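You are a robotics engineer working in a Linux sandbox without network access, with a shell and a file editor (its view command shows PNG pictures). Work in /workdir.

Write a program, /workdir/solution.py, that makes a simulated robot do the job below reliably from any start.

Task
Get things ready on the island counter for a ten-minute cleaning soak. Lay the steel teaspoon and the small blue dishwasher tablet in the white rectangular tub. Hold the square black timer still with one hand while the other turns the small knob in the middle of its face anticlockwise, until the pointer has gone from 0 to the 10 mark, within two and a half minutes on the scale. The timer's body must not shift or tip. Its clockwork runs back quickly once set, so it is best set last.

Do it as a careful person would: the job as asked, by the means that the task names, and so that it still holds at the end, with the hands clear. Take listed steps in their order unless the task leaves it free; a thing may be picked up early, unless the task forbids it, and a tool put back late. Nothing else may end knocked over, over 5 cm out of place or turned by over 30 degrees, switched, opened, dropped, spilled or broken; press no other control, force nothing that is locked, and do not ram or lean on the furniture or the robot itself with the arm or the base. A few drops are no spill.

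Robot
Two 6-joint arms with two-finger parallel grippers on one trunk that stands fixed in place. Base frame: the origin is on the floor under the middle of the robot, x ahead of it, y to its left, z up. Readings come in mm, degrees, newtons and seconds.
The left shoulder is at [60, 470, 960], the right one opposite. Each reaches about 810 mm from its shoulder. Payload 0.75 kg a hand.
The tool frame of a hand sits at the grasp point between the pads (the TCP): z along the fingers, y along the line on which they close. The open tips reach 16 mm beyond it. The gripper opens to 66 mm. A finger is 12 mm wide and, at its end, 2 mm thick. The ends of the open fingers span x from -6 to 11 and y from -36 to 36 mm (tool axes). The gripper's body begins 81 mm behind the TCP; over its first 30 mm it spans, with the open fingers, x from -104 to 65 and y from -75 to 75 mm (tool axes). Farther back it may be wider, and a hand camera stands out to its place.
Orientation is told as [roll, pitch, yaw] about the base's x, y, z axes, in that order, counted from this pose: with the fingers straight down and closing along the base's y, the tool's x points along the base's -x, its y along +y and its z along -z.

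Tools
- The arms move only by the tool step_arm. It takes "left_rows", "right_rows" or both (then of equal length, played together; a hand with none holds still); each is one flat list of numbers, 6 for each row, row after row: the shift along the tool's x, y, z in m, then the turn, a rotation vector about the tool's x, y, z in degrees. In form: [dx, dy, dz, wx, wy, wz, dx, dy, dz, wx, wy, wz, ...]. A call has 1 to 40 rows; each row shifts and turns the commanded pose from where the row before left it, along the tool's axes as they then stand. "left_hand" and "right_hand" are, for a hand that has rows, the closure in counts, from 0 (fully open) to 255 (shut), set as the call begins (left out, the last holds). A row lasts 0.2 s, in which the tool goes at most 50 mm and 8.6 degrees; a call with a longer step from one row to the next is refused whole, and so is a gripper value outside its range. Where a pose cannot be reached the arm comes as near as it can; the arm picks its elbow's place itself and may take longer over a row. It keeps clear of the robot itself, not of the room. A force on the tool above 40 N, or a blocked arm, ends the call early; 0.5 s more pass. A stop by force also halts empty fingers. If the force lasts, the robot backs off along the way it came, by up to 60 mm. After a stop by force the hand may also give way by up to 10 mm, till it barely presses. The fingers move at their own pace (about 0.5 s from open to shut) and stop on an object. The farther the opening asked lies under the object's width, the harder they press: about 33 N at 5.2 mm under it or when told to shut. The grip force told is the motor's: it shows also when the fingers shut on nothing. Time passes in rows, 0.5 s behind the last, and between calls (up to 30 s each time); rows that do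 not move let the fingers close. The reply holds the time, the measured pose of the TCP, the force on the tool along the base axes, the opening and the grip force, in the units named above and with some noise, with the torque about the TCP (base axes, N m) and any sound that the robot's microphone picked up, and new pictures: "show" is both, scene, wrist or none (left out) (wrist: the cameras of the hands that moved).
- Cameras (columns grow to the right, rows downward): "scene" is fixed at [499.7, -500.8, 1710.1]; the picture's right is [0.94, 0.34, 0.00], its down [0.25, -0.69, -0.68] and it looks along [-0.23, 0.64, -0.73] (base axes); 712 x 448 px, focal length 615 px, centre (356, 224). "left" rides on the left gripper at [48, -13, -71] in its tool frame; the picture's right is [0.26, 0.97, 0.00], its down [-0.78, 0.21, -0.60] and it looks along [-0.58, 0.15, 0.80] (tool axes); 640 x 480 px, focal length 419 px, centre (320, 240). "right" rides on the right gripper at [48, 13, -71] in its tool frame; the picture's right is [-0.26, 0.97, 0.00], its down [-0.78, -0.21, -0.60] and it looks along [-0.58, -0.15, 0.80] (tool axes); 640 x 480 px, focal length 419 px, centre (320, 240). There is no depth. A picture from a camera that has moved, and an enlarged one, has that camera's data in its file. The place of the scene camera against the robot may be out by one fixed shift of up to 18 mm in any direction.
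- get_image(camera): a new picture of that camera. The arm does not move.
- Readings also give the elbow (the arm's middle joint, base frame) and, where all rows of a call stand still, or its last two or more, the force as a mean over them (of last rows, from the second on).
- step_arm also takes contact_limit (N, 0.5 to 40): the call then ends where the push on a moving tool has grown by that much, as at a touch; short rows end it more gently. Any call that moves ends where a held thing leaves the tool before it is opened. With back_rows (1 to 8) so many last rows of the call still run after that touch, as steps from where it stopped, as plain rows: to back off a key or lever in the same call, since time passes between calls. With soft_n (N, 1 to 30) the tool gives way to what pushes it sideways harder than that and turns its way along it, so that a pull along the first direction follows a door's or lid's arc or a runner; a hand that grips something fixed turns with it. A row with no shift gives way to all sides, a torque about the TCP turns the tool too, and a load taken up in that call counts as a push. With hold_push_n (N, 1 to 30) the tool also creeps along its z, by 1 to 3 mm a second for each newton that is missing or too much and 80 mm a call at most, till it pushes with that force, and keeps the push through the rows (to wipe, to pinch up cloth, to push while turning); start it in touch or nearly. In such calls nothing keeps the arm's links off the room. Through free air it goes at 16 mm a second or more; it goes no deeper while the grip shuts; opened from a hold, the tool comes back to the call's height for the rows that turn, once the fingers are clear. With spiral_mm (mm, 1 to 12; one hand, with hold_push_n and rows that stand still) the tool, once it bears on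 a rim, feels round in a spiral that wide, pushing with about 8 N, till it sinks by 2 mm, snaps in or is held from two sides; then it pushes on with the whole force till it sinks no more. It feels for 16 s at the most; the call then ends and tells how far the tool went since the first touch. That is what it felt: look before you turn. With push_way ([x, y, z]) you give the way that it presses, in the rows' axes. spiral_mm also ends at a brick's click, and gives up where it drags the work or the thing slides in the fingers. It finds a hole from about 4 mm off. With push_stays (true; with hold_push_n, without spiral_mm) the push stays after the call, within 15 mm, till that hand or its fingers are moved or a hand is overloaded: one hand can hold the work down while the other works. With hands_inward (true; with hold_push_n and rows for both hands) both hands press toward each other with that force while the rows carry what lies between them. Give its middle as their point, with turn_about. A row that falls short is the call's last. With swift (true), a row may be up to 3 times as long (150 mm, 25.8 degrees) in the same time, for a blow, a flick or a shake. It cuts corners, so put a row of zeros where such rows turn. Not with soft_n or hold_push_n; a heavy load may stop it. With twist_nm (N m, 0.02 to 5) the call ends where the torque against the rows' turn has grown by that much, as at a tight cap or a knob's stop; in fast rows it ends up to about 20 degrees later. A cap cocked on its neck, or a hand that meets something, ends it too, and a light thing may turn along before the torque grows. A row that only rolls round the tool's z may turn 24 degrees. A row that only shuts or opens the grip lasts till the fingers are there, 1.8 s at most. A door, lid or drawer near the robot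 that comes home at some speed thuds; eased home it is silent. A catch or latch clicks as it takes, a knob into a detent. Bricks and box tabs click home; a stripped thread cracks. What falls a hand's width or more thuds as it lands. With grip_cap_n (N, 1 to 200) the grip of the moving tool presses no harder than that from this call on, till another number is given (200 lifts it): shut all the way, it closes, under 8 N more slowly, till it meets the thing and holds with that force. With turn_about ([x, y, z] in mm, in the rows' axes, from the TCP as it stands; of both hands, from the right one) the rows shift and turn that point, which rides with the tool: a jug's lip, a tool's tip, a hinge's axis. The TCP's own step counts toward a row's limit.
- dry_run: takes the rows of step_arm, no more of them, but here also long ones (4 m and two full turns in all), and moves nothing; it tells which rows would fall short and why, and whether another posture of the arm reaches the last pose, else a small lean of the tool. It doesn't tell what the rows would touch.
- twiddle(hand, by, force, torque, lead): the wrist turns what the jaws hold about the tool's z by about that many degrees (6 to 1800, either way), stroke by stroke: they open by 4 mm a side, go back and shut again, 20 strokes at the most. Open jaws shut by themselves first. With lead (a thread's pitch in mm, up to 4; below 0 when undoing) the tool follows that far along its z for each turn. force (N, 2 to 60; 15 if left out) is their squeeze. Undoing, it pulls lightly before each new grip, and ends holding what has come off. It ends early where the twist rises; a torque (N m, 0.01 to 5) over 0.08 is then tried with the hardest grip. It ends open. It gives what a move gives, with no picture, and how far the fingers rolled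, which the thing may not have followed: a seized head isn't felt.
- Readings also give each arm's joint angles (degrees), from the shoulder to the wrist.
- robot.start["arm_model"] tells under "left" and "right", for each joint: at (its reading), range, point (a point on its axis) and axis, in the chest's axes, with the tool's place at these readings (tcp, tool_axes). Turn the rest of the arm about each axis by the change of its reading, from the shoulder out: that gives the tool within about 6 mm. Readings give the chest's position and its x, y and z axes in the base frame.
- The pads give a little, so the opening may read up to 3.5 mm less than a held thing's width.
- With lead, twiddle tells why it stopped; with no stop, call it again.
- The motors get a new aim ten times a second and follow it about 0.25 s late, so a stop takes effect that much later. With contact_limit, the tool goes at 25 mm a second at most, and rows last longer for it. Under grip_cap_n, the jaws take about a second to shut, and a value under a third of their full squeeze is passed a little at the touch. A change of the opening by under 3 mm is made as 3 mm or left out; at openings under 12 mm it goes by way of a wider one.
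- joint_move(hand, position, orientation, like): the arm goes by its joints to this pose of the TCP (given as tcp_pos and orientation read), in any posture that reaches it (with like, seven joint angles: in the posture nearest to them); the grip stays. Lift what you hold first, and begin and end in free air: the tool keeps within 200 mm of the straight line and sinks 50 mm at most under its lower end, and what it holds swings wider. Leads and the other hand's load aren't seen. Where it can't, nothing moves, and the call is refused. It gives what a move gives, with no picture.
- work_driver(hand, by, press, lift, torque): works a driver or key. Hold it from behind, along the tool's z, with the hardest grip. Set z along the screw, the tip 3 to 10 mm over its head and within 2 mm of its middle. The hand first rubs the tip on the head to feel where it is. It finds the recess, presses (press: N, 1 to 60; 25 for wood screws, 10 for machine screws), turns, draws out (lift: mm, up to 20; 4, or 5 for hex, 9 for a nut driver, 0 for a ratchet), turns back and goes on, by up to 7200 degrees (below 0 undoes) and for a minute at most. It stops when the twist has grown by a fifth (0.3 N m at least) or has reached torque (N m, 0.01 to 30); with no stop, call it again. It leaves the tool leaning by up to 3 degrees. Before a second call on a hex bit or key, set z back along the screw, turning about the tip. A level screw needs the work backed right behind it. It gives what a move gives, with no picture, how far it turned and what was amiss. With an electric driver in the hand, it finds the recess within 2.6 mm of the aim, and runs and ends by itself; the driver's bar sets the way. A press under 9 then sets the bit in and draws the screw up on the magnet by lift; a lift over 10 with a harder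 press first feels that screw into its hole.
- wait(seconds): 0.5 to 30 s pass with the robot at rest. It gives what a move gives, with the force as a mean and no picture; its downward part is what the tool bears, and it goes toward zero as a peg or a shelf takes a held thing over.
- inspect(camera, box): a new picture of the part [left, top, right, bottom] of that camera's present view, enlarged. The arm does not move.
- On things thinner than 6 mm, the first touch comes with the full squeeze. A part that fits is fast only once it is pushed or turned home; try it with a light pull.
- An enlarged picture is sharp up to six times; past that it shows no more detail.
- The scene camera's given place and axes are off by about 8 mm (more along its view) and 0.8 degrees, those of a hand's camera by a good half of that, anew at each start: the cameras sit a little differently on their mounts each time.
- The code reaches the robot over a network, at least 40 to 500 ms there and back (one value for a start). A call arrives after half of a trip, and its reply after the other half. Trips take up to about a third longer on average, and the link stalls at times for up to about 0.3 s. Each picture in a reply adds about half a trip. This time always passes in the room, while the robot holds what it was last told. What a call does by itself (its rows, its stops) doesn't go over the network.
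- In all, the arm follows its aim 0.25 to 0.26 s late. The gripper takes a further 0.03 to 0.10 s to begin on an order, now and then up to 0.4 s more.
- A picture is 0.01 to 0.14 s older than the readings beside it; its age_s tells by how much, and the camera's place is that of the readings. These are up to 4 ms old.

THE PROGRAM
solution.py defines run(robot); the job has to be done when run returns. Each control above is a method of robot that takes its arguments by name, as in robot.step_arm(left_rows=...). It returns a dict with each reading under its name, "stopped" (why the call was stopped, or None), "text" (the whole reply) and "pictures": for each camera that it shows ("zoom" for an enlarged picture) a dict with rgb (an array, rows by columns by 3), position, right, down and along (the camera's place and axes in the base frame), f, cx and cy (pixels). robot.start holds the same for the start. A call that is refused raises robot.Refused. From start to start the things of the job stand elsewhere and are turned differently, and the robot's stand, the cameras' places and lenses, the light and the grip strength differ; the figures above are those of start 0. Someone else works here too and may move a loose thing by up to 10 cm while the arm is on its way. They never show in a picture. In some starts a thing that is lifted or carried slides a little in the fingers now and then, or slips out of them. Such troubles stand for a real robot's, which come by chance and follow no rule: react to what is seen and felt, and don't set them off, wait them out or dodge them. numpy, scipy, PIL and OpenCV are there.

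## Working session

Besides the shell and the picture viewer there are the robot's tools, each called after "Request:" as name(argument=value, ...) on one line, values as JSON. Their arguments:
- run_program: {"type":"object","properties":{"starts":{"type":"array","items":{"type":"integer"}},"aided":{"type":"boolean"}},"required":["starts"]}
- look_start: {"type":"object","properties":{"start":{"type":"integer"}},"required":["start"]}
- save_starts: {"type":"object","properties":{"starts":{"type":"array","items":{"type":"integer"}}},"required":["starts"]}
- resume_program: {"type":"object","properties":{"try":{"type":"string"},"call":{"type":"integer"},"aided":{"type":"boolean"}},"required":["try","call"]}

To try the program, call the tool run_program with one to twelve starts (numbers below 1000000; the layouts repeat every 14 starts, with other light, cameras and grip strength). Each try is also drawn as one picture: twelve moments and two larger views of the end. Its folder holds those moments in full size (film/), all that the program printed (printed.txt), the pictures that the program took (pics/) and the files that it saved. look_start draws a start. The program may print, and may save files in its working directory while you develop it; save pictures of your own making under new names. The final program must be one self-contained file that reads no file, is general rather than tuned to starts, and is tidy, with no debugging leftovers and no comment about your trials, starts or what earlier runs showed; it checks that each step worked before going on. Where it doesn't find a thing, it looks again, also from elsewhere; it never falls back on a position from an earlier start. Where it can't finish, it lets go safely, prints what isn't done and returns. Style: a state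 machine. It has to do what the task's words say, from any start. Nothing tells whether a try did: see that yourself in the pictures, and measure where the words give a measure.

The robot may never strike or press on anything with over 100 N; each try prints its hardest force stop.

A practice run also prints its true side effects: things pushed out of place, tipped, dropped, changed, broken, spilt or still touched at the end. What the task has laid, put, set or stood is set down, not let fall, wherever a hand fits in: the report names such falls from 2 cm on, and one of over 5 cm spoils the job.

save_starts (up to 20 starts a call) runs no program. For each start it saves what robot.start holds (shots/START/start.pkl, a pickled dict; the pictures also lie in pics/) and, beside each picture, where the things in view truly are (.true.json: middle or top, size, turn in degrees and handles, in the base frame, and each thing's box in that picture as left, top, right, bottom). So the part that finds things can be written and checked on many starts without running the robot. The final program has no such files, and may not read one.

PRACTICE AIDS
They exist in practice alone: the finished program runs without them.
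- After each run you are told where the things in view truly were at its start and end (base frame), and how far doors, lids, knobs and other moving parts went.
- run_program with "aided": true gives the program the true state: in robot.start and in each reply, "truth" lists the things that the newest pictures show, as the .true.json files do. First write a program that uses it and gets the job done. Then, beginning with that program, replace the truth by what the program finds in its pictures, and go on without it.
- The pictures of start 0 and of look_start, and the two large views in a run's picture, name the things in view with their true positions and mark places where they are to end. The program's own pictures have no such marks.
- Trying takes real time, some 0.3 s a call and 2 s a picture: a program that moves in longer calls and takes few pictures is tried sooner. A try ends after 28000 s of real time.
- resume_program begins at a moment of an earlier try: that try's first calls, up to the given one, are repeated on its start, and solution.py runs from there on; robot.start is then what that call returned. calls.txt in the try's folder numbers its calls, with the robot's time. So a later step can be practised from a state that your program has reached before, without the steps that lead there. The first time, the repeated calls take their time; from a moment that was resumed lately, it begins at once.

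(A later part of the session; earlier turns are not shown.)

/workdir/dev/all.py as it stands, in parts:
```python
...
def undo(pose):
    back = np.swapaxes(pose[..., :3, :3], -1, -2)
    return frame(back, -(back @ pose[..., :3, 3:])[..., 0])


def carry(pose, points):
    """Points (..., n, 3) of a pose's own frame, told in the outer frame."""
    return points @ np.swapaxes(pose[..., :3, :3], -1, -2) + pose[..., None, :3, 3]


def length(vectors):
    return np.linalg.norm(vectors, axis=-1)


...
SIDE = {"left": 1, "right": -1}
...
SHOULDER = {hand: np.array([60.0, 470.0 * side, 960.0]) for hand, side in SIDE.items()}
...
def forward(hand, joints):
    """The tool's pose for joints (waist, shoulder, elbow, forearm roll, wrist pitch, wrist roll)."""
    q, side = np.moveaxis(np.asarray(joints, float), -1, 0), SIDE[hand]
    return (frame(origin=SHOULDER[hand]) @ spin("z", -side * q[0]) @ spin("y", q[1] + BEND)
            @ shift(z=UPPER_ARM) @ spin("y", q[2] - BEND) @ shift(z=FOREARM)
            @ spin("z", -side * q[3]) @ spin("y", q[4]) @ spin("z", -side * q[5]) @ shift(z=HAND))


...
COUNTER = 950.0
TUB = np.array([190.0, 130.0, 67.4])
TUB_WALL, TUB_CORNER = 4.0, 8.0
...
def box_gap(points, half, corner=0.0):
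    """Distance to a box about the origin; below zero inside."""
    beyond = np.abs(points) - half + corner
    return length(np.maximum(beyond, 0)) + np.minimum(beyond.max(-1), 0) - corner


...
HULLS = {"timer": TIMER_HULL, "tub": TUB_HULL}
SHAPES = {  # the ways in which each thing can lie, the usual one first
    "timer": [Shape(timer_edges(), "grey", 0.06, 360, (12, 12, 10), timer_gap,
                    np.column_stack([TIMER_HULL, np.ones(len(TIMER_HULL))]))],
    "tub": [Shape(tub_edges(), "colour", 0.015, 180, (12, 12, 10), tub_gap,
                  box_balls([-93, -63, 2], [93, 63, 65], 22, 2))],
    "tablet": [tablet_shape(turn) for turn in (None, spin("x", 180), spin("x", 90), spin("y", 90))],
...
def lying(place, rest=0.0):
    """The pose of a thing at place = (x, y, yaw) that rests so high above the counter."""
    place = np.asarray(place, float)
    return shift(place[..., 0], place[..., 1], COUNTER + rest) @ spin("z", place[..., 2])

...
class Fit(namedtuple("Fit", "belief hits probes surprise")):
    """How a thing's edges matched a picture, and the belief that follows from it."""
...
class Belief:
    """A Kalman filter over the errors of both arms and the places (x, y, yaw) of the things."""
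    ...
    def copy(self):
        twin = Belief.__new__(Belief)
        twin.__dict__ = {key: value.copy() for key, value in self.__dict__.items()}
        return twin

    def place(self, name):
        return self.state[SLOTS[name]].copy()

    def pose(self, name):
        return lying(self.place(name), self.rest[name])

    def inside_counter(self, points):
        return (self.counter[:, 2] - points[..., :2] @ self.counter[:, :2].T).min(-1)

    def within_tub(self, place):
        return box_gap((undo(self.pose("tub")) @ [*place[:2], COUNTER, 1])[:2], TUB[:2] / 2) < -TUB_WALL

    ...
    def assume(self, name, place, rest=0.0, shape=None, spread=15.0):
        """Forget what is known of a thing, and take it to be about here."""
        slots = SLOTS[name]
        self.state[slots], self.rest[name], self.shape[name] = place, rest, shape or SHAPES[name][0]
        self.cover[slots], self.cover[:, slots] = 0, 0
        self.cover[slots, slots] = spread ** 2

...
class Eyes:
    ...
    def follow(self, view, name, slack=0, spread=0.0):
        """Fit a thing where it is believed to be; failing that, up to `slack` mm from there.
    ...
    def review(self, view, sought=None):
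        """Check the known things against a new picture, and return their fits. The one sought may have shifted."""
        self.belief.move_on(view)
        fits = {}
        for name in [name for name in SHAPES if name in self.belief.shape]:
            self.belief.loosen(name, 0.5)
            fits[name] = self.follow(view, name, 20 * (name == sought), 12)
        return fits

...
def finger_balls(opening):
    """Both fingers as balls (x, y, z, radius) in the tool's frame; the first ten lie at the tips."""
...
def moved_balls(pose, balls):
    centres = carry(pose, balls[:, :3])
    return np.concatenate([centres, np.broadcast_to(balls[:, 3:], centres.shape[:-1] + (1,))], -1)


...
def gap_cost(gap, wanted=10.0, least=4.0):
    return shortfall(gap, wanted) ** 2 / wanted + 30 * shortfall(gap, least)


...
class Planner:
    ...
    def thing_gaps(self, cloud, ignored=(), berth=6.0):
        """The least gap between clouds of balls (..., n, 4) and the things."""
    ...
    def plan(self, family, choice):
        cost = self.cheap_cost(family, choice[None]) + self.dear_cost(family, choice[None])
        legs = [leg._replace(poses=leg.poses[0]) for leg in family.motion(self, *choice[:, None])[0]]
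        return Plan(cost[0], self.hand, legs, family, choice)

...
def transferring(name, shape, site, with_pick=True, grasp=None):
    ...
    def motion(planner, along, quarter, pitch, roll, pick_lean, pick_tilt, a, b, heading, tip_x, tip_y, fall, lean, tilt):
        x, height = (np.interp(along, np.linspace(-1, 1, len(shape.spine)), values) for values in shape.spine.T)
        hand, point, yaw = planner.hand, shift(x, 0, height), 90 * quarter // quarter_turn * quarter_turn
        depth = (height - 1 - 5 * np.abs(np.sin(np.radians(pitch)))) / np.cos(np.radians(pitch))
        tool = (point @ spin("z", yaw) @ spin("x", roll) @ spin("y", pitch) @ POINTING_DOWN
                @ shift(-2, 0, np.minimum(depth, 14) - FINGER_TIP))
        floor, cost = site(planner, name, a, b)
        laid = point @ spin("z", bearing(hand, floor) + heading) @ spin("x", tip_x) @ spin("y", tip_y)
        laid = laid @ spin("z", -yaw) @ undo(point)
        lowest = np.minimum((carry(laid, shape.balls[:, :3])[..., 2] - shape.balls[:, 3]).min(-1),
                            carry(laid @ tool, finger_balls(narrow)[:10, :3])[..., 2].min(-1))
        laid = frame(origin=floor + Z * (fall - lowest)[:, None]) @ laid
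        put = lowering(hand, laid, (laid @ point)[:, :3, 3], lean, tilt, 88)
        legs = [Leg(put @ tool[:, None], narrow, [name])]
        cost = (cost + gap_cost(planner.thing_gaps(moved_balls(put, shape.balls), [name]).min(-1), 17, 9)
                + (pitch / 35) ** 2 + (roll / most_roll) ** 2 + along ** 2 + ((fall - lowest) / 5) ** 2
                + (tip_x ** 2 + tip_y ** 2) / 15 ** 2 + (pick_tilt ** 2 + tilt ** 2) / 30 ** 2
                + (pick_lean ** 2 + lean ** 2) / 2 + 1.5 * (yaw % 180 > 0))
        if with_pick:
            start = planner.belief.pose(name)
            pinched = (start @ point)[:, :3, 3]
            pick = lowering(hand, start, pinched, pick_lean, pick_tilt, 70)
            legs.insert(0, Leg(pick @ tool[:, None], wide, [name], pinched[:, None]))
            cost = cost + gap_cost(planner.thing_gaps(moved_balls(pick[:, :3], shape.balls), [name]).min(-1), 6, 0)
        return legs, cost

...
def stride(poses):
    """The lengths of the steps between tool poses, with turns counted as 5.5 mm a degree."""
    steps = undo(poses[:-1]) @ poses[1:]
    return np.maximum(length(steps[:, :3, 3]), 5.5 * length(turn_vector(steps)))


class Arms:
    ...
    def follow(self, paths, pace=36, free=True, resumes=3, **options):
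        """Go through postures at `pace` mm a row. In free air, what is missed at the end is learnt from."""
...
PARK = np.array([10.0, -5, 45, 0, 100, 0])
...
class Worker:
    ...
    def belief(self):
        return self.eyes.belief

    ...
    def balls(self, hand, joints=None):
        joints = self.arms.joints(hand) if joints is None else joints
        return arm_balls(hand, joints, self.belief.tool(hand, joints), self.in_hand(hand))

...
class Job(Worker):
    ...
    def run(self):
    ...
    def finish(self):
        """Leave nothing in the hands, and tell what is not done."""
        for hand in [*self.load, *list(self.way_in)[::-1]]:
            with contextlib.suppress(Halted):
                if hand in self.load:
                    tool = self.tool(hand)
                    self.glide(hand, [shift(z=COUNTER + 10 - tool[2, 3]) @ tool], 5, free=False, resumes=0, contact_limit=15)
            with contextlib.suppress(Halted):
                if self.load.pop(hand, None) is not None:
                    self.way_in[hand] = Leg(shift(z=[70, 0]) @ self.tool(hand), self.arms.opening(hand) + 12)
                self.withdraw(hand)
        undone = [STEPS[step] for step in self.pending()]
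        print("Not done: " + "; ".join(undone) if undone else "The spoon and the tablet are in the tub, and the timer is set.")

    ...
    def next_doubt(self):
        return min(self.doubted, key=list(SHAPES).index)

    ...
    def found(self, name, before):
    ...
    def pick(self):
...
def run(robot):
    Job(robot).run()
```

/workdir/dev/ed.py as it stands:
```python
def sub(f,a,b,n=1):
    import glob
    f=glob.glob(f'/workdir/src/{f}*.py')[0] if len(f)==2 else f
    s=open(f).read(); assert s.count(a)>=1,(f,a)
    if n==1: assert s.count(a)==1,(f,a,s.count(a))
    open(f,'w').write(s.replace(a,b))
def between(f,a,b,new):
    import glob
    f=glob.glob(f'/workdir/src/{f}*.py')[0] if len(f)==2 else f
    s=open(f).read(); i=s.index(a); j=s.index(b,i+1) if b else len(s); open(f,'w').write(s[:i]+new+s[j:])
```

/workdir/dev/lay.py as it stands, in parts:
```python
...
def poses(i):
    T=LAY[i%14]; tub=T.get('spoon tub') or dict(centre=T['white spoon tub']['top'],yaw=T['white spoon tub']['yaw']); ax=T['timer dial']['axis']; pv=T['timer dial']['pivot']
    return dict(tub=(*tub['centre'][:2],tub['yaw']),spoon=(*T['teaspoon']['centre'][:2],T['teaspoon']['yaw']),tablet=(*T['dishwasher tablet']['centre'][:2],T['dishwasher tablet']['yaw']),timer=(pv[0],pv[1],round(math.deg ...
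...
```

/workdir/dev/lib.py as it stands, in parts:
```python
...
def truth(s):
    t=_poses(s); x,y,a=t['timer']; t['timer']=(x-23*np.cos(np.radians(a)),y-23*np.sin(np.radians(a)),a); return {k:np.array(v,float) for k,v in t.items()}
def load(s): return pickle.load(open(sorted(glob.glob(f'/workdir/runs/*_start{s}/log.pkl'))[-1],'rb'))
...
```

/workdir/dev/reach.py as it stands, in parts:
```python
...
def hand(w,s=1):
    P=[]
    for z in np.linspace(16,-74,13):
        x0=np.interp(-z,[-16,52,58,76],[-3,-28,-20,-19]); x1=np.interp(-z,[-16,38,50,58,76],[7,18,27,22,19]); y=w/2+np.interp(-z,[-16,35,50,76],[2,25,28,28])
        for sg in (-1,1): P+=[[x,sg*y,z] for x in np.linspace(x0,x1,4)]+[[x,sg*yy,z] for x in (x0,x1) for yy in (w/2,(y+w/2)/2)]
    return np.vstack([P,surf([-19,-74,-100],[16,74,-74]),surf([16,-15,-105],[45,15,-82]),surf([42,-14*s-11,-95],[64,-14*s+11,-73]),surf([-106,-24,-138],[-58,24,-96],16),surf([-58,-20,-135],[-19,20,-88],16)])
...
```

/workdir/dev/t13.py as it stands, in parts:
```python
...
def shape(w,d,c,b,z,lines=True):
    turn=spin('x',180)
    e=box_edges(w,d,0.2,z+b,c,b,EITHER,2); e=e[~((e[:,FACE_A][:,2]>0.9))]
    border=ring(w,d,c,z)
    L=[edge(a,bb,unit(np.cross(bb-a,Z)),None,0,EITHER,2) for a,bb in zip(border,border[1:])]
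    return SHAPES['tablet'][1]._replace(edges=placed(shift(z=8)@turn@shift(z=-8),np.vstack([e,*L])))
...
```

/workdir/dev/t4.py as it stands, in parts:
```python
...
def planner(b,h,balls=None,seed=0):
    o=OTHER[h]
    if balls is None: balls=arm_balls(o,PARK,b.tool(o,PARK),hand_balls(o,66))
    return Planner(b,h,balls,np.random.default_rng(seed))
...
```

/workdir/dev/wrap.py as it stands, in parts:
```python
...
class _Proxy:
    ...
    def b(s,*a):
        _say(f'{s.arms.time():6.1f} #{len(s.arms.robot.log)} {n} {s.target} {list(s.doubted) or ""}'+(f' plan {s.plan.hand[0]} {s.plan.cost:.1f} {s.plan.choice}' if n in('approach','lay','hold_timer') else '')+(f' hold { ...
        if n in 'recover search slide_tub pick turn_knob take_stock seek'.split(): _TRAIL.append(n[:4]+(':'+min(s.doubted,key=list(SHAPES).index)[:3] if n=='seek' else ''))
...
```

View /workdir/runs/020_start81/film.png

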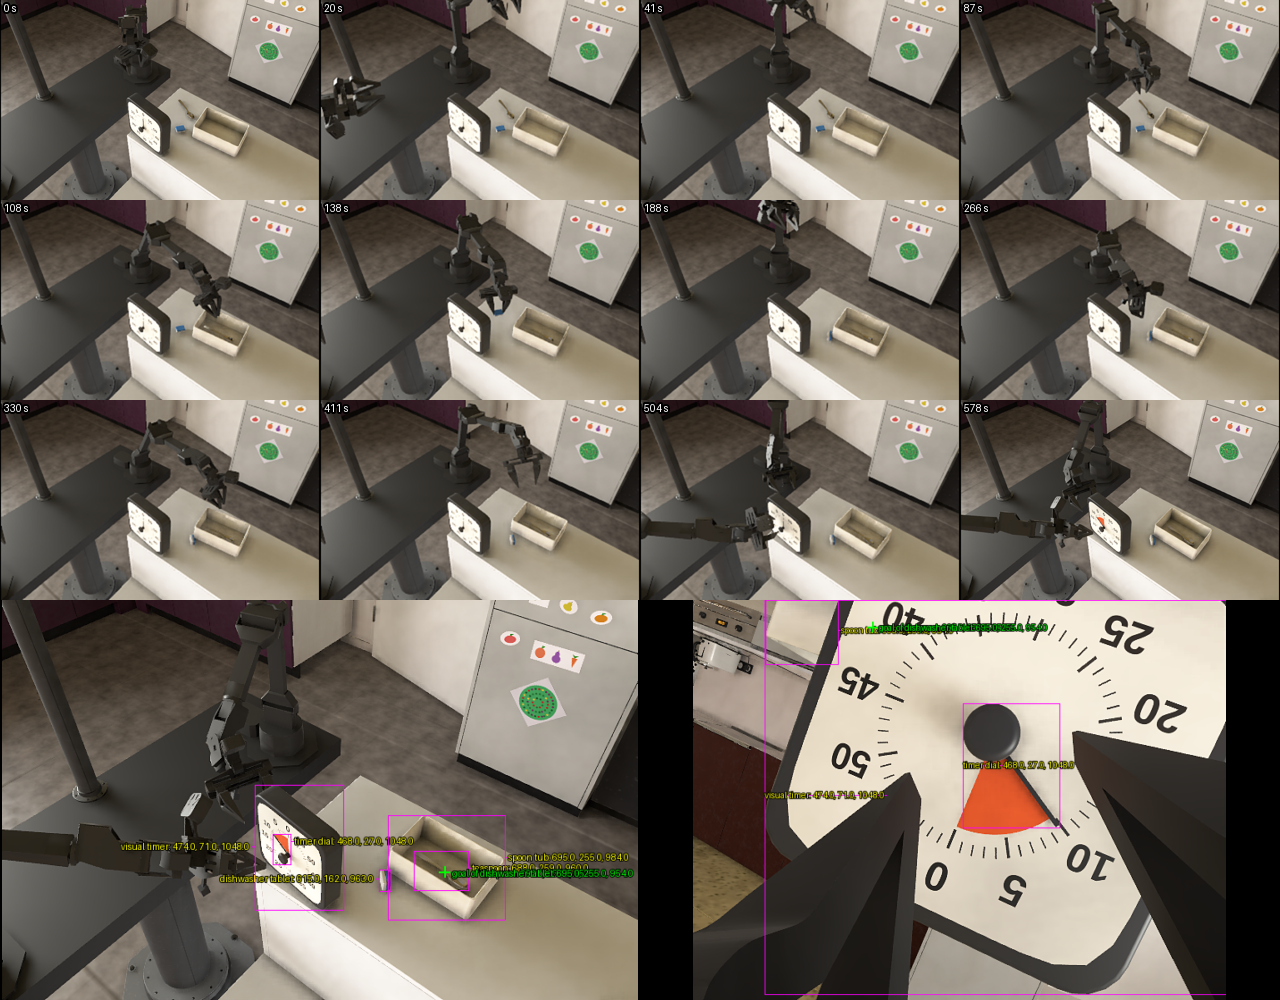

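```bash
cd /workdir/dev && export OMP_NUM_THREADS=1 OPENBLAS_NUM_THREADS=1 && python - <<'EOF'
from ed import *
sub('p4','''self.follow(view, name, 20 * (name == sought), 12)''','''self.follow(view, name, 20 * (name == sought), 4 if name in HULLS else 12)''')
sub('p5','''        depth = (height - 1 - 5 * np.abs(np.sin(np.radians(pitch)))) / np.cos(np.radians(pitch))
''','''        clear = 1 + 5 * np.abs(np.sin(np.radians(pitch))) + narrow / 2 * np.abs(np.sin(np.radians(roll)))
        depth = (height - clear) / np.cos(np.radians(pitch))
''')
sub('p5','''            cost = cost + gap_cost(planner.thing_gaps(moved_balls(pick[:, :3], shape.balls), [name]).min(-1), 6, 0)
''','''            tips = carry(undo(start) @ legs[0].poses[:, 2:], finger_balls(wide)[:10, :3])
            passing = shape.gap(np.linspace(tips[:, 0], tips[:, 1], 6, axis=1)).min((1, 2))
            cost = (cost + gap_cost(planner.thing_gaps(moved_balls(pick[:, :3], shape.balls), [name]).min(-1), 6, 0)
                    + gap_cost(passing, 8, 3))
''')
EOF
cat lay.py; cat t4.py; python - <<'EOF'
from lib import *
for s in range(140,154):
    d=pickle.load(open(f'/tmp/belief_{s}.pkl','rb')); t=truth(s); b=Belief(); b.counter=d['counter']
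    print(s%14,*[f'{k[:3]} {v.round().astype(int)} in {b.inside_counter(v):.0f}' for k,v in t.items()]); print('     ',[(round(np.degrees(np.arctan2(r[1],r[0]))),round(r[2])) for r in d['counter']])
EOF
```

```text
import json,glob,math
LAY={}
for f in glob.glob('/workdir/shots/*/pics/*.true.json'):
    T=LAY.setdefault(int(f.split('/')[3])%14,{})
    for t in json.load(open(f))['things']: T[t['name']]=t
def poses(i):
    T=LAY[i%14]; tub=T.get('spoon tub') or dict(centre=T['white spoon tub']['top'],yaw=T['white spoon tub']['yaw']); ax=T['timer dial']['axis']; pv=T['timer dial']['pivot']
    return dict(tub=(*tub['centre'][:2],tub['yaw']),spoon=(*T['teaspoon']['centre'][:2],T['teaspoon']['yaw']),tablet=(*T['dishwasher tablet']['centre'][:2],T['dishwasher tablet']['yaw']),timer=(pv[0],pv[1],round(math.degrees(math.atan2(ax[1],ax[0])),1)))
if __name__=='__main__':
    for i in range(14): print(i,poses(i))
from lib import *
from multiprocessing import Pool
PARK=np.array([10,-5,45,0,100,0.])
def belief(i):
    E,V=surveyed(140+i); return E.belief
def planner(b,h,balls=None,seed=0):
    o=OTHER[h]
    if balls is None: balls=arm_balls(o,PARK,b.tool(o,PARK),hand_balls(o,66))
    return Planner(b,h,balls,np.random.default_rng(seed))
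def desc(P,p):
    o=f'{p.hand[0]} {p.cost:.1f} {p.choice}'
    for leg in p.legs:
        q=P.belief.joints(p.hand,leg.poses); room,apart=P.gaps(q,leg.poses,hand_balls(p.hand,leg.opening),leg.ignored,leg.berth)
        o+=f' |el {q[:,2].min():.0f} gap {room.min():.1f}'
    return o
def timer(i):
    b=belief(i); b.forget('spoon'); b.forget('tablet'); out=[]; t=time.time()
    for h in SIDE:
        for sweep in (72,42,32):
            P=planner(b,h); k=P.best(turning(sweep),searches=1)
            if k.cost<300: Q=planner(b,OTHER[h],P.swept(k)); g=Q.best(holding()); out.append(f'  {sweep} turn {desc(P,k)}   hold {desc(Q,g)}')
            if k.cost<10: break
    return f'{i} {time.time()-t:.1f}s\n'+'\n'.join(out)
def small(i):
    b=belief(i); out=[]; t=time.time()
    for n in ('spoon','tablet'):
        P=planner(b,'left'); p=P.best(transferring(n,b.shape[n],in_tub)); out.append(f'  {n} {desc(P,p)}')
        if p.cost>EASY:
            p=P.best(transferring(n,b.shape[n],in_tub,False)); out.append(f'    put only {desc(P,p)}')
            P=planner(b,'right'); p=P.best(transferring(n,b.shape[n],on_counter('left'))); out.append(f'    relay {desc(P,p)}')
        b.forget(n)
    return f'{i} {time.time()-t:.1f}s\n'+'\n'.join(out)
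def slide(i):
    b=belief(i); out=[]; t=time.time(); home=b.place('tub')
    for a in range(0,360,30):
        goal=home+80*spin('z',a)[:3,0]
        if length(goal[:2]-SHOULDER['left'][:2])>700: continue
        P=planner(b,'left'); p=P.best(sliding(goal),searches=1); out.append(f'  {a} {desc(P,p)}')
        if p.cost<50:
            c=b.copy(); c.state[SLOTS['tub']]=goal+p.choice[-3:]; P=planner(c,'left')
            for n in ('spoon','tablet'): out[-1]+=f' {n} {P.best(transferring(n,b.shape[n],in_tub),searches=1).cost:.0f}'
    return f'{i} {time.time()-t:.1f}s\n'+'\n'.join(out)
if __name__=='__main__':
  with Pool(2) as p:
    for o in p.imap(globals()[sys.argv[1]],[int(a) for a in sys.argv[2:]] or range(14)): print(o)
0 tub [490 120   0] in 75 spo [331 124  27] in 48 tab [343  34  -3] in 57 tim [ 457  -92 -177] in 83
      [(2, 730), (92, 178), (-178, -287), (-88, 191)]
1 tub [666  64  94] in 130 spo [380  30   0] in 42 tab [431 110  -5] in 84 tim [ 416 -100   36] in 72
      [(0, 905), (90, 194), (180, -338), (-90, 173)]
2 tub [609 200  98] in 141 spo [410 192 -93] in 70 tab [369  71   2] in 29 tim [509  -5 -95] in 16
      [(0, 848), (90, 341), (180, -340), (-90, 21)]
3 tub [632  17  -1] in 126 spo [384  56  18] in 44 tab [ 415 -105  -92] in 75 tim [ 498 -160  178] in 66
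      [(0, 872), (90, 143), (180, -340), (-90, 226)]
4 tub [658 195 163] in 153 spo [380 180   0] in 50 tab [396 237  -3] in 67 tim [409  30 -43] in 50
      [(1, 891), (91, 336), (-179, -333), (-89, 27)]
5 tub [ 721  171 -105] in 71 spo [472  29  42] in 30 tab [ 513  -61 -179] in 60 tim [573 -20 180] in 101
      [(0, 964), (90, 242), (180, -442), (-90, 121)]
6 tub [595  45 -90] in 99 spo [383 -53 -30] in 43 tab [ 356 -186  -45] in 16 tim [ 580 -143   87] in 78
      [(0, 829), (90, 144), (180, -340), (-90, 221)]
7 tub [514  46  -5] in 48 spo [382 -83  -2] in 34 tab [ 379  -22 -151] in 31 tim [ 488 -206  140] in 67
      [(0, 759), (90, 94), (180, -348), (-90, 273)]
8 tub [663 137   8] in 97 spo [376   9 -57] in 39 tab [372 138  31] in 35 tim [ 535 -111  -88] in 18
      [(0, 900), (90, 234), (180, -337), (-90, 129)]
9 tub [636 287 -81] in 96 spo [470 162 -79] in 67 tab [ 493   19 -161] in 9 tim [ 615   17 -143] in 94
      [(45, 901), (135, -151), (-135, -353), (-45, 517)]
10 tub [ 602   73 -156] in 67 spo [316  84 113] in 23 tab [ 333 -176 -151] in 40 tim [ 542 -130  131] in 99
      [(0, 846), (90, 140), (180, -293), (-90, 229)]
11 tub [ 686  257 -173] in 142 spo [492 294 -27] in 97 tab [ 542  181 -128] in 147 tim [472  61 -97] in 27
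      [(0, 928), (90, 399), (180, -395), (-90, -33)]
12 tub [599 145 172] in 54 spo [420  78  56] in 27 tab [416 -78 -29] in 23 tim [ 595  -99 -128] in 71
      [(0, 839), (90, 199), (180, -393), (-90, 170)]
13 tub [ 560  115 -106] in 74 spo [331 -88   5] in 40 tab [431  38  21] in 138 tim [495 -79 119] in 96
      [(89, 199), (179, -292), (-91, 167), (-1, 798)]
```

```bash
cd /workdir/dev && export OMP_NUM_THREADS=1 OPENBLAS_NUM_THREADS=1 && cat > mock.py <<'EOF'
from lib import *
from multiprocessing import Pool
import io,traceback
cv2.setNumThreads(1)
def layout(seed):
    rng=np.random.default_rng(seed)
    if seed<14:
        d=pickle.load(open(f'/tmp/belief_{140+seed}.pkl','rb')); return truth(seed),d['counter']
    while True:
        x0,yl=rng.uniform(287,420),rng.uniform(100,360); yr=yl-365
        counter=np.array([[1,0,x0+560],[0,1,yl],[-1,0,-x0],[0,-1,-yr]],float)
        t=dict(timer=[x0+rng.uniform(70,240),yr+rng.uniform(20,105),rng.uniform(-180,180)],tub=[x0+rng.uniform(165,330),yl-rng.uniform(50,155),rng.uniform(-180,180)],
               spoon=[x0+rng.uniform(25,100),rng.uniform(yr+40,yl-40),rng.uniform(-180,180)],tablet=[x0+rng.uniform(15,150),rng.uniform(yr+20,yl-20),rng.uniform(-180,180)])
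        t={k:np.array(v) for k,v in t.items()}
        if t['timer'][0]>620 or length(t['tub'][:2]-SHOULDER['left'][:2])>735 or t['tub'][0]>725: continue
        if abs(t['timer'][2])<(35 if t['timer'][0]<430 else 35+(t['timer'][0]-430)*.5): continue
        if any(SHAPES[a][0].gap(carry(undo(lying(t[a]))@lying(t[b]),SHAPES[b][0].balls[:,:3])).min()<(30 if 'timer' in (a,b) else 22) for a,b in itertools.permutations(t,2)): continue
        if any(box_gap((undo(lying(t['tub']))@[*t[n][:2],950,1])[:2],TUB[:2]/2)<0 for n in ('spoon','tablet')): continue
        front=(lying(t['timer'])@[100,0,0,1])
        if box_gap((undo(lying(t['tub']))@front)[:2],TUB[:2]/2)<10: continue
        return t,counter
class Robot:
    Refused=KeyError
class MockArms:
    def __init__(s,job): s.job=job; s.q={h:PARK.copy() for h in SIDE}; s.open={h:66. for h in SIDE}; s.t=0
    def joints(s,h): return s.q[h].copy()
    def opening(s,h): return s.open[h]
    def time(s): return s.t+time.process_time()
    def wait(s,t): s.t+=t
    def anchor(s,h): pass
    def follow(s,paths,pace=36,free=True,resumes=3,**o):
        for h,w in paths.items():
            s.t+=stride(forward(h,np.vstack([s.q[h],w]))).sum()/pace*.2+1.6; s.q[h]=np.array(w[-1])
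            if f'{h}_hand' in o: s.open[h]=66*(1-o[f'{h}_hand']/255)
    def grip(s,h,opening,force=200):
        s.t+=1.3; s.open[h]=opening or {22:6,14:26,20:4,12:45,26:24}[force]; return s.open[h]
class V: pass
class Mock(Job):
    def __init__(s,t,counter):
        r=Robot(); r.start={f'{h}_joint angles':[0,0,0,50,0,90,0] for h in SIDE}; super().__init__(r); s.arms=MockArms(s); s.t,s.c=t,counter; s.trail=[]; s.true={}
    def unfold(s): return s.choose
    def take_stock(s):
        for n,p in s.t.items(): s.belief.assume(n,p)
        s.belief.counter,s.home=s.c,s.belief.place('tub'); return s.choose
    def view(s,h):
        v=V(); v.hand,v.joints=h,s.arms.joints(h); return v
    def check(s,v,n=None):
        if n in s.true:
            P=s.true.pop(n); pl=[*P[:2,3],np.degrees(np.arctan2(P[1,0],P[0,0]))]; s.belief.assume(n,pl,TUB_WALL*s.belief.within_tub(pl))
        return Fit(None,100,100,0)
    def read_pointer(s,v): return True
    def pick(s):
        s.trail.append(f'pick:{s.target[:3]}:{s.plan.hand[0]}{s.plan.cost:.0f}'+'R'*(s.site is not in_tub)); s.rel=undo(s.plan.legs[0].poses[-1])@s.belief.pose(s.target); return super().pick()
    def lay(s):
        s.true[s.target]=P=s.plan.legs[0].poses[-1]@s.rel
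        if P[2,3]-COUNTER>18: s.trail.append(f'fall{P[2,3]-COUNTER:.0f}')
        return super().lay()
    def slide_tub(s): s.trail.append(f'slide{s.plan.cost:.0f}'); return super().slide_tub()
    def make_room(s,*a): s.trail.append('ROOM'); return super().make_room(*a)
    def hold_timer(s): s.trail.append(f'timer:{s.plan.hand[0]}{s.plan.cost:.0f}+{s.hold.cost:.0f}/{s.stroke}'); return super().hold_timer()
    def search(s): s.trail.append('SEARCH'); n=s.next_doubt(); b=s.belief.place(n); s.check(None,n); return s.found(n,b)
def one(seed):
    t,c=layout(seed); j=Mock(t,c); t0=time.process_time(); buf=io.StringIO()
    with contextlib.redirect_stdout(buf):
        try: j.run()
        except Exception: print(traceback.format_exc()[-400:])
    txt=buf.getvalue().replace('The spoon and the tablet are in the tub, and the timer is set.','OK').replace('\n',' | ')
    return f'{seed} cpu {time.process_time()-t0:.0f} '+' '.join(j.trail)+' '+txt+('' if txt.startswith('OK') else ' '.join(f'{k[:3]} {v.round().astype(int)}' for k,v in t.items()))
if __name__=='__main__':
    a=[int(x) for x in sys.argv[1:]]
    with Pool(2) as p:
        for o in p.imap_unordered(one,range(*a) if len(a)==2 else a): print(o,flush=True)
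EOF
timeout 570 python mock.py 0 14
```

```text
0 cpu 7 pick:spo:l1 pick:tab:l2 timer:r2+2/72 OK | 
2 cpu 14 pick:spo:l2 pick:tab:l15 fall18 timer:r2+2/72 OK | 
1 cpu 27 slide4 pick:spo:l13 pick:tab:l4 slide3 timer:l15+2/42 OK | 
4 cpu 16 pick:spo:l3 pick:tab:l10 timer:r7+8/72 OK | 
3 cpu 28 slide6 pick:spo:l2 pick:tab:l25 fall20 slide3 timer:r2+2/72 OK | 
5 cpu 64 slide8 pick:spo:l16 pick:tab:r19R pick:tab:l15 slide4 timer:l2+2/72 OK | 
7 cpu 11 pick:spo:l3 pick:tab:l13 timer:l3+2/72 OK | 
8 cpu 35 pick:spo:l10 slide2 pick:tab:l16 fall19 slide2 timer:r2+7/72 OK | 
9 cpu 14 pick:spo:l2 pick:tab:l11 timer:r3+2/72 OK | 
10 cpu 32 pick:spo:l15 pick:tab:l18 timer:l3+3/72 OK | 
11 cpu 14 pick:spo:l5 pick:tab:l13 timer:r2+2/72 OK | 
12 cpu 10 pick:spo:l3 pick:tab:l7 timer:r3+2/72 OK | 
13 cpu 23 pick:spo:l13 pick:tab:l12 timer:l3+3/72 OK | 
6 cpu 383 pick:spo:l23 pick:tab:l24 fall21 ROOM slide2 timer:l15+3/32 OK | 
```

```bash
cd /workdir && grep -H "approach tablet\|approach spoon\|lay tablet" runs/017_*/trace.txt | cut -c6-175; cd dev; export OMP_NUM_THREADS=1 OPENBLAS_NUM_THREADS=1; nohup python mock.py 14 74 > /tmp/mock1.txt 2>&1 &
```

```text
017_start56/trace.txt:  60.2 #23 approach spoon  plan l 1.3 [-0.2  1.2 -3.9 -3.   0.3 -0.2 -0.   0.3 59.1 -6.3  2.8  0.   0.  15.6]
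017_start56/trace.txt: 108.8 #36 approach tablet  plan l 1.8 [ -0.2   0.8   5.2   1.2   0.4   3.9   0.4  -0.6 -53.2  -1.9  -1.9   0.4   0.   15.7]
017_start56/trace.txt: 136.9 #44 lay tablet  plan l 0.6 [ -0.2   0.8   5.2   1.2   0.4   3.9   0.4  -0.6 -53.2  -1.9  -1.9   0.4   0.   15.7]
017_start57/trace.txt: 106.6 #33 approach spoon  plan l 13.2 [ -0.7   3.   37.4   2.6   0.   22.    0.2  -0.1 132.9  -2.8  -4.    0.    0.   23.8]
017_start57/trace.txt: 166.3 #49 approach tablet  plan l 3.5 [  -0.2    2.4   26.8   -0.2    0.    -3.2    0.4   -0.7 -145.5    1.4    6.     1.7    0.2   11. ]
017_start57/trace.txt: 185.6 #56 lay tablet  plan l 3.3 [  -0.2    2.4   26.8   -0.2    0.    -3.2    0.4   -0.7 -145.5    1.4    6.     1.7    0.2   11. ]
017_start58/trace.txt:  59.3 #23 approach spoon  plan l 1.6 [  0.1   1.6 -22.2   2.7   0.2  -5.6  -0.   -0.3 -40.9   6.8   1.1   0.4   0.3  13.3]
017_start58/trace.txt: 114.1 #37 approach tablet  plan l 13.8 [ -0.2   0.6  -3.5   0.2  -0.    2.2   0.1   0.3  35.    0.  -18.8   9.5   0.3   4.2]
017_start58/trace.txt: 143.5 #44 lay tablet  plan l 13.6 [ -0.2   0.6  -3.5   0.2  -0.    2.2   0.1   0.3  35.    0.  -18.8   9.5   0.3   4.2]
017_start59/trace.txt: 104.9 #35 approach spoon  plan l 2.4 [  -0.3    3.8   31.5   -0.2    0.1   -4.5    0.    -0.1 -152.9   -0.    -0.8    1.2    0.     9.6]
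017_start59/trace.txt: 141.5 #49 approach tablet  plan r 2.2 [ -0.1   1.5  20.8  -0.4   0.1  -3.5  -0.5   0.1 145.1  -1.7   1.4   0.1   0.3   5.8]
017_start59/trace.txt: 184.1 #57 lay tablet  plan r 2.0 [ -0.1   1.5  20.8  -0.4   0.1  -3.5  -0.5   0.1 145.1  -1.7   1.4   0.1   0.3   5.8]
017_start59/trace.txt: 205.5 #64 approach tablet  plan l 13.9 [  -0.2    1.9   17.3    2.7    0.2    3.8    0.6    0.7 -146.2   14.3    2.     5.3    0.3    4.4]
017_start59/trace.txt: 238.6 #72 lay tablet  plan l 13.3 [  -0.2    1.9   17.3    2.7    0.2    3.8    0.6    0.7 -146.2   14.3    2.     5.3    0.3    4.4]
017_start60/trace.txt: 212.6 #63 approach spoon  plan l 3.3 [ -0.3   3.2  32.9  -1.3  -0.3  -7.2  -0.1   0.4 199.8   1.   -0.6   2.5   0.   12.9]
017_start60/trace.txt: 330.1 #91 approach tablet  plan l 10.8 [ -0.    0.8 -23.4  -0.3   0.1 -13.8  -0.3  -0.6  -3.6 -12.4  -5.    4.7   0.5   4.6]
017_start60/trace.txt: 486.9 #134 lay tablet  plan l 13.3 [ -0.    0.8 -23.4  -0.3   0.   -0.1  -0.3  -0.7  -9.5 -14.   -7.4   7.1   0.2   4.6]
017_start61/trace.txt: 109.4 #33 approach spoon  plan r 17.2 [ -1.    1.2 -49.2  -4.5   0.6 -14.9  -0.    0.6   1.4   4.5  -8.1   0.    0.4   1.1]
017_start61/trace.txt: 183.6 #50 approach spoon  plan l 11.9 [  0.9   0.2  -1.8 -11.2  -0.2  -0.2   0.2  -0.   96.8 -17.9   2.8   5.2   0.1   8. ]
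017_start61/trace.txt: 225.0 #64 approach tablet  plan r 31.8 [ -0.1   0.2  36.   -5.    0.   -3.9  -0.1   0.5 152.5 -25.    8.4   0.    0.3   0.6]
017_start61/trace.txt: 281.0 #72 lay tablet  plan r 30.9 [ -0.1   0.2  36.   -5.    0.   -3.9  -0.1   0.5 152.5 -25.    8.4   0.    0.3   0.6]
017_start61/trace.txt: 309.8 #82 approach tablet  plan l 17.0 [  0.1   0.1  -8.1  -1.4   0.1   3.2   0.1   0.1   8.7  -0.  -19.    8.6   0.3   3.3]
017_start61/trace.txt: 348.5 #91 lay tablet  plan l 16.1 [  0.1   0.1  -8.1  -1.4   0.1   3.2   0.1   0.1   8.7  -0.  -19.    8.6   0.3   3.3]
017_start63/trace.txt:  60.8 #23 approach spoon  plan l 3.3 [  -0.3    2.7   31.9   12.     0.2    3.8   -0.    -0.1 -139.9   -9.4   -2.9    0.     0.1    7.7]
017_start63/trace.txt: 124.5 #38 approach tablet  plan l 19.9 [ -0.9   3.7 -46.6   5.    0.6 -14.7   0.2   0.8 -38.5  10.6  24.4   0.    0.5   4.5]
017_start63/trace.txt: 180.8 #45 lay tablet  plan l 14.3 [ -1.    3.5 -47.    5.    0.6 -15.    0.2   0.8 -38.7  10.8  24.8   0.    0.4   8.7]
017_start64/trace.txt:  58.1 #23 approach spoon  plan l 9.2 [ -1.    0.7 -25.6  -4.3   0.4  -3.7  -0.1  -0.1  30.4  -7.8  -6.7   0.1   0.   11. ]
017_start64/trace.txt: 161.7 #46 approach tablet  plan l 9.2 [  0.1   1.2  32.3   1.1  -0.3   8.4  -0.4  -0.8 131.2  -7.1  -1.9   2.9   0.2   9.5]
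017_start64/trace.txt: 180.7 #53 lay tablet  plan l 7.2 [  0.1   1.2  32.3   1.1  -0.3   8.4  -0.4  -0.8 131.2  -7.1  -1.9   2.9   0.2   9.5]
017_start65/trace.txt:  59.1 #23 approach spoon  plan l 2.0 [ -0.1   1.7 -20.9  -0.7   0.5  -0.3  -0.   -0.3 -49.4  12.    1.4   0.2   0.4   6.8]
017_start65/trace.txt: 116.7 #36 approach tablet  plan l 16.9 [  -0.1    0.2   43.2    5.     0.4   -0.9    0.5   -0.5 -146.2    0.   -21.1    7.1    0.4    2.9]
017_start65/trace.txt: 156.3 #44 lay tablet  plan l 15.0 [  -0.1    0.2   43.2    5.    -0.    -0.1    0.5   -0.5 -147.8    0.   -21.3    6.9    0.2    5.3]
017_start66/trace.txt:  62.1 #23 approach spoon  plan l 19.2 [  1.    4.  -17.9  -5.5   0.1  -8.6  -0.5  -0.   62.9 -19.5  -5.4   8.6   0.   10.2]
017_start66/trace.txt: 172.6 #48 approach tablet  plan l 18.4 [ -0.    3.9 -45.1   1.7   0.8  -6.3  -0.2   0.4 -16.7   8.8  25.    5.8   0.2   7.4]
017_start66/trace.txt: 205.8 #55 lay tablet  plan l 17.4 [ -0.    3.9 -45.1   1.7   0.8  -6.3  -0.2   0.4 -16.7   8.8  25.    5.8   0.2   7.4]
017_start67/trace.txt:  56.7 #23 approach spoon  plan l 4.7 [ -1.    0.6 -25.   -0.6   0.1 -10.1  -0.1   0.1  18.1  -1.   -3.7   0.    0.   11.3]
017_start67/trace.txt: 114.9 #37 approach tablet  plan l 10.3 [ -0.2   3.8 -21.3  -1.    0.3  -3.2  -0.6  -0.6  18.3 -13.5  -1.9   2.7   0.3   4.9]
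017_start67/trace.txt: 139.7 #44 lay tablet  plan l 10.3 [ -0.2   3.8 -21.3  -1.    0.3  -3.2  -0.6  -0.6  18.3 -13.5  -1.9   2.7   0.3   4.9]
017_start69/trace.txt:  58.6 #23 approach spoon  plan l 10.2 [  0.1   3.7  21.   12.    0.2   6.8   0.1  -0.3 -89.5  11.7  -8.8   0.    0.    9.1]
017_start69/trace.txt: 147.2 #44 approach tablet  plan l 4.6 [  0.1   0.5 -13.9  -4.1   0.9  -7.4   0.3   0.4  12.9  -6.5   1.2   0.    0.1   7.8]
017_start69/trace.txt: 174.0 #51 lay tablet  plan l 3.3 [  0.1   0.5 -13.9  -4.1   0.9  -7.4   0.3   0.4  12.9  -6.5   1.2   0.    0.1   7.8]
```

```bash
sleep 575; cat /tmp/mock1.txt
```

```text
14 cpu 12 pick:spo:l2 pick:tab:l11 timer:l2+5/72 OK | 
16 cpu 10 pick:spo:l2 pick:tab:l4 timer:r3+3/72 OK | 
17 cpu 15 pick:spo:l3 pick:tab:l4 timer:r2+2/72 OK | 
18 cpu 12 pick:spo:l4 pick:tab:l4 timer:l3+2/72 OK | 
15 cpu 50 slide5 pick:spo:l10 pick:tab:l23 slide2 timer:l21+2/32 OK | 
20 cpu 7 pick:spo:l1 pick:tab:l2 timer:l3+2/72 OK | 
19 cpu 14 pick:spo:l5 pick:tab:l7 timer:r2+3/72 OK | 
22 cpu 12 pick:spo:l4 pick:tab:l4 timer:l4+2/72 OK | 
21 cpu 18 pick:spo:l4 pick:tab:l7 timer:l3+2/42 OK | 
24 cpu 9 pick:spo:l2 pick:tab:l9 timer:l3+2/72 OK | 
23 cpu 11 pick:spo:l2 pick:tab:l10 timer:l2+2/72 OK | 
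25 cpu 21 pick:spo:l3 slide1 pick:tab:r1R pick:tab:l6 timer:r3+2/72 OK | 
26 cpu 20 pick:spo:l7 pick:tab:l16 timer:l3+2/72 OK | 
27 cpu 12 pick:spo:l3 pick:tab:l9 timer:l3+2/72 OK | 
28 cpu 33 slide5 pick:spo:l10 pick:tab:l14 timer:l4+3/72 OK | 
29 cpu 23 slide5 pick:spo:r1R pick:spo:l3 pick:tab:l7 timer:l2+2/72 OK | 
31 cpu 13 pick:spo:l5 pick:tab:l6 timer:r2+2/72 OK | 
30 cpu 31 pick:spo:l18 pick:tab:l16 fall19 timer:l2+2/72 OK | 
32 cpu 19 pick:spo:l7 pick:tab:l18 fall19 timer:r3+1/72 OK | 
33 cpu 24 pick:spo:l2 pick:tab:l3 timer:r2+26/72 OK | 
34 cpu 30 slide2 pick:spo:l14 pick:tab:l14 slide2 timer:l3+2/72 OK | 
36 cpu 11 pick:spo:l2 pick:tab:l5 timer:l4+3/72 OK | 
35 cpu 56 slide2 pick:spo:l22 pick:tab:l11 timer:r2+21/72 OK | 
37 cpu 44 pick:spo:l17 fall19 slide3 pick:tab:r11R pick:tab:l6 slide2 timer:r3+2/72 OK | 
38 cpu 28 pick:spo:l19 fall19 pick:tab:l15 timer:l3+2/72 OK | 
40 cpu 10 pick:spo:l2 pick:tab:l9 timer:l3+2/72 OK | 
41 cpu 38 slide7 pick:spo:l7 pick:tab:l21 fall22 slide2 timer:l7+2/72 OK | 
42 cpu 17 slide8 pick:spo:l6 pick:tab:l10 slide2 timer:l4+2/72 OK | 
43 cpu 26 pick:spo:l2 pick:tab:r9 timer:l11+2/32 OK | 
44 cpu 23 pick:spo:l13 pick:tab:l23 fall23 timer:r2+3/72 OK | 
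45 cpu 8 pick:spo:l1 pick:tab:l14 timer:l3+2/72 OK | 
46 cpu 17 pick:spo:l7 pick:tab:l14 timer:r2+2/72 OK | 
47 cpu 10 pick:spo:l2 pick:tab:l3 timer:l2+2/72 OK | 
48 cpu 34 pick:spo:l17 pick:tab:l21 fall19 timer:r2+2/72 OK | 
```

```bash
sleep 575; cat /tmp/mock1.txt | tail -n +2 | wc -l
```

```text
40
```

```bash
sleep 575; cat /tmp/mock1.txt
```

```text
14 cpu 12 pick:spo:l2 pick:tab:l11 timer:l2+5/72 OK | 
16 cpu 10 pick:spo:l2 pick:tab:l4 timer:r3+3/72 OK | 
17 cpu 15 pick:spo:l3 pick:tab:l4 timer:r2+2/72 OK | 
18 cpu 12 pick:spo:l4 pick:tab:l4 timer:l3+2/72 OK | 
15 cpu 50 slide5 pick:spo:l10 pick:tab:l23 slide2 timer:l21+2/32 OK | 
20 cpu 7 pick:spo:l1 pick:tab:l2 timer:l3+2/72 OK | 
19 cpu 14 pick:spo:l5 pick:tab:l7 timer:r2+3/72 OK | 
22 cpu 12 pick:spo:l4 pick:tab:l4 timer:l4+2/72 OK | 
21 cpu 18 pick:spo:l4 pick:tab:l7 timer:l3+2/42 OK | 
24 cpu 9 pick:spo:l2 pick:tab:l9 timer:l3+2/72 OK | 
23 cpu 11 pick:spo:l2 pick:tab:l10 timer:l2+2/72 OK | 
25 cpu 21 pick:spo:l3 slide1 pick:tab:r1R pick:tab:l6 timer:r3+2/72 OK | 
26 cpu 20 pick:spo:l7 pick:tab:l16 timer:l3+2/72 OK | 
27 cpu 12 pick:spo:l3 pick:tab:l9 timer:l3+2/72 OK | 
28 cpu 33 slide5 pick:spo:l10 pick:tab:l14 timer:l4+3/72 OK | 
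29 cpu 23 slide5 pick:spo:r1R pick:spo:l3 pick:tab:l7 timer:l2+2/72 OK | 
31 cpu 13 pick:spo:l5 pick:tab:l6 timer:r2+2/72 OK | 
30 cpu 31 pick:spo:l18 pick:tab:l16 fall19 timer:l2+2/72 OK | 
32 cpu 19 pick:spo:l7 pick:tab:l18 fall19 timer:r3+1/72 OK | 
33 cpu 24 pick:spo:l2 pick:tab:l3 timer:r2+26/72 OK | 
34 cpu 30 slide2 pick:spo:l14 pick:tab:l14 slide2 timer:l3+2/72 OK | 
36 cpu 11 pick:spo:l2 pick:tab:l5 timer:l4+3/72 OK | 
35 cpu 56 slide2 pick:spo:l22 pick:tab:l11 timer:r2+21/72 OK | 
37 cpu 44 pick:spo:l17 fall19 slide3 pick:tab:r11R pick:tab:l6 slide2 timer:r3+2/72 OK | 
38 cpu 28 pick:spo:l19 fall19 pick:tab:l15 timer:l3+2/72 OK | 
40 cpu 10 pick:spo:l2 pick:tab:l9 timer:l3+2/72 OK | 
41 cpu 38 slide7 pick:spo:l7 pick:tab:l21 fall22 slide2 timer:l7+2/72 OK | 
42 cpu 17 slide8 pick:spo:l6 pick:tab:l10 slide2 timer:l4+2/72 OK | 
43 cpu 26 pick:spo:l2 pick:tab:r9 timer:l11+2/32 OK | 
44 cpu 23 pick:spo:l13 pick:tab:l23 fall23 timer:r2+3/72 OK | 
45 cpu 8 pick:spo:l1 pick:tab:l14 timer:l3+2/72 OK | 
46 cpu 17 pick:spo:l7 pick:tab:l14 timer:r2+2/72 OK | 
47 cpu 10 pick:spo:l2 pick:tab:l3 timer:l2+2/72 OK | 
48 cpu 34 pick:spo:l17 pick:tab:l21 fall19 timer:r2+2/72 OK | 
39 cpu 597 slide10 pick:spo:l17 pick:tab:l19 fall20 slide2 ROOM ROOM ROOM Not done: setting the timer to ten minutes | tim [ 455 -162  -73] tub [ 676  122 -127] spo [399  46 -49] tab [475  85  55]
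50 cpu 11 pick:spo:l2 pick:tab:l2 timer:l2+2/72 OK | 
49 cpu 588 pick:spo:l18 pick:tab:l16 ROOM ROOM ROOM Not done: setting the timer to ten minutes | tim [ 451 -183  -58] tub [603  34 174] spo [ 445   51 -110] tab [405 -69  90]
52 cpu 6 pick:spo:l1 pick:tab:l1 timer:r2+2/72 OK | 
53 cpu 34 pick:spo:l4 pick:tab:r4R pick:tab:l9 timer:r2+2/72 OK | 
54 cpu 13 pick:spo:l4 pick:tab:l13 timer:l3+2/72 OK | 
55 cpu 11 pick:spo:l1 pick:tab:l6 timer:r2+2/72 OK | 
56 cpu 18 pick:spo:l2 pick:tab:l3 timer:l4+11/42 OK | 
57 cpu 22 pick:spo:l9 pick:tab:l16 fall18 timer:r2+2/72 OK | 
58 cpu 24 pick:spo:l4 slide2 pick:tab:r1R pick:tab:l6 timer:r2+2/72 OK | 
59 cpu 33 pick:spo:r1R pick:spo:l4 pick:tab:l11 timer:l2+2/72 OK | 
60 cpu 7 pick:spo:l1 pick:tab:l3 timer:r2+2/72 OK | 
61 cpu 18 pick:spo:l9 pick:tab:l13 timer:l3+3/72 OK | 
62 cpu 7 pick:spo:l1 pick:tab:l2 timer:l4+2/72 OK | 
63 cpu 10 pick:spo:l2 pick:tab:l7 timer:l4+2/72 OK | 
64 cpu 49 pick:spo:l12 slide1 pick:tab:r8R pick:tab:l10 timer:r4+3/72 OK | 
65 cpu 9 pick:spo:l1 pick:tab:l3 timer:l3+2/72 OK | 
66 cpu 20 pick:spo:l8 pick:tab:l15 fall18 timer:l2+2/72 OK | 
67 cpu 38 pick:spo:l23 fall25 slide2 pick:tab:l7 slide2 timer:r4+3/72 OK | 
68 cpu 9 pick:spo:l2 pick:tab:l3 timer:l2+2/72 OK | 
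69 cpu 14 pick:spo:l6 pick:tab:l10 timer:r2+5/72 OK | 
70 cpu 13 pick:spo:l5 pick:tab:l5 timer:l2+2/72 OK | 
71 cpu 21 pick:spo:l14 pick:tab:l12 timer:l3+2/72 OK | 
72 cpu 10 pick:spo:l1 pick:tab:l5 timer:l3+2/72 OK | 
51 cpu 707 slide2 pick:spo:r5R pick:spo:l4 pick:tab:l10 slide2 ROOM ROOM ROOM Not done: setting the timer to ten minutes | tim [ 607 -220  158] tub [615  35 -48] spo [ 442 -179   24] tab [ 422  -95 -130]
```

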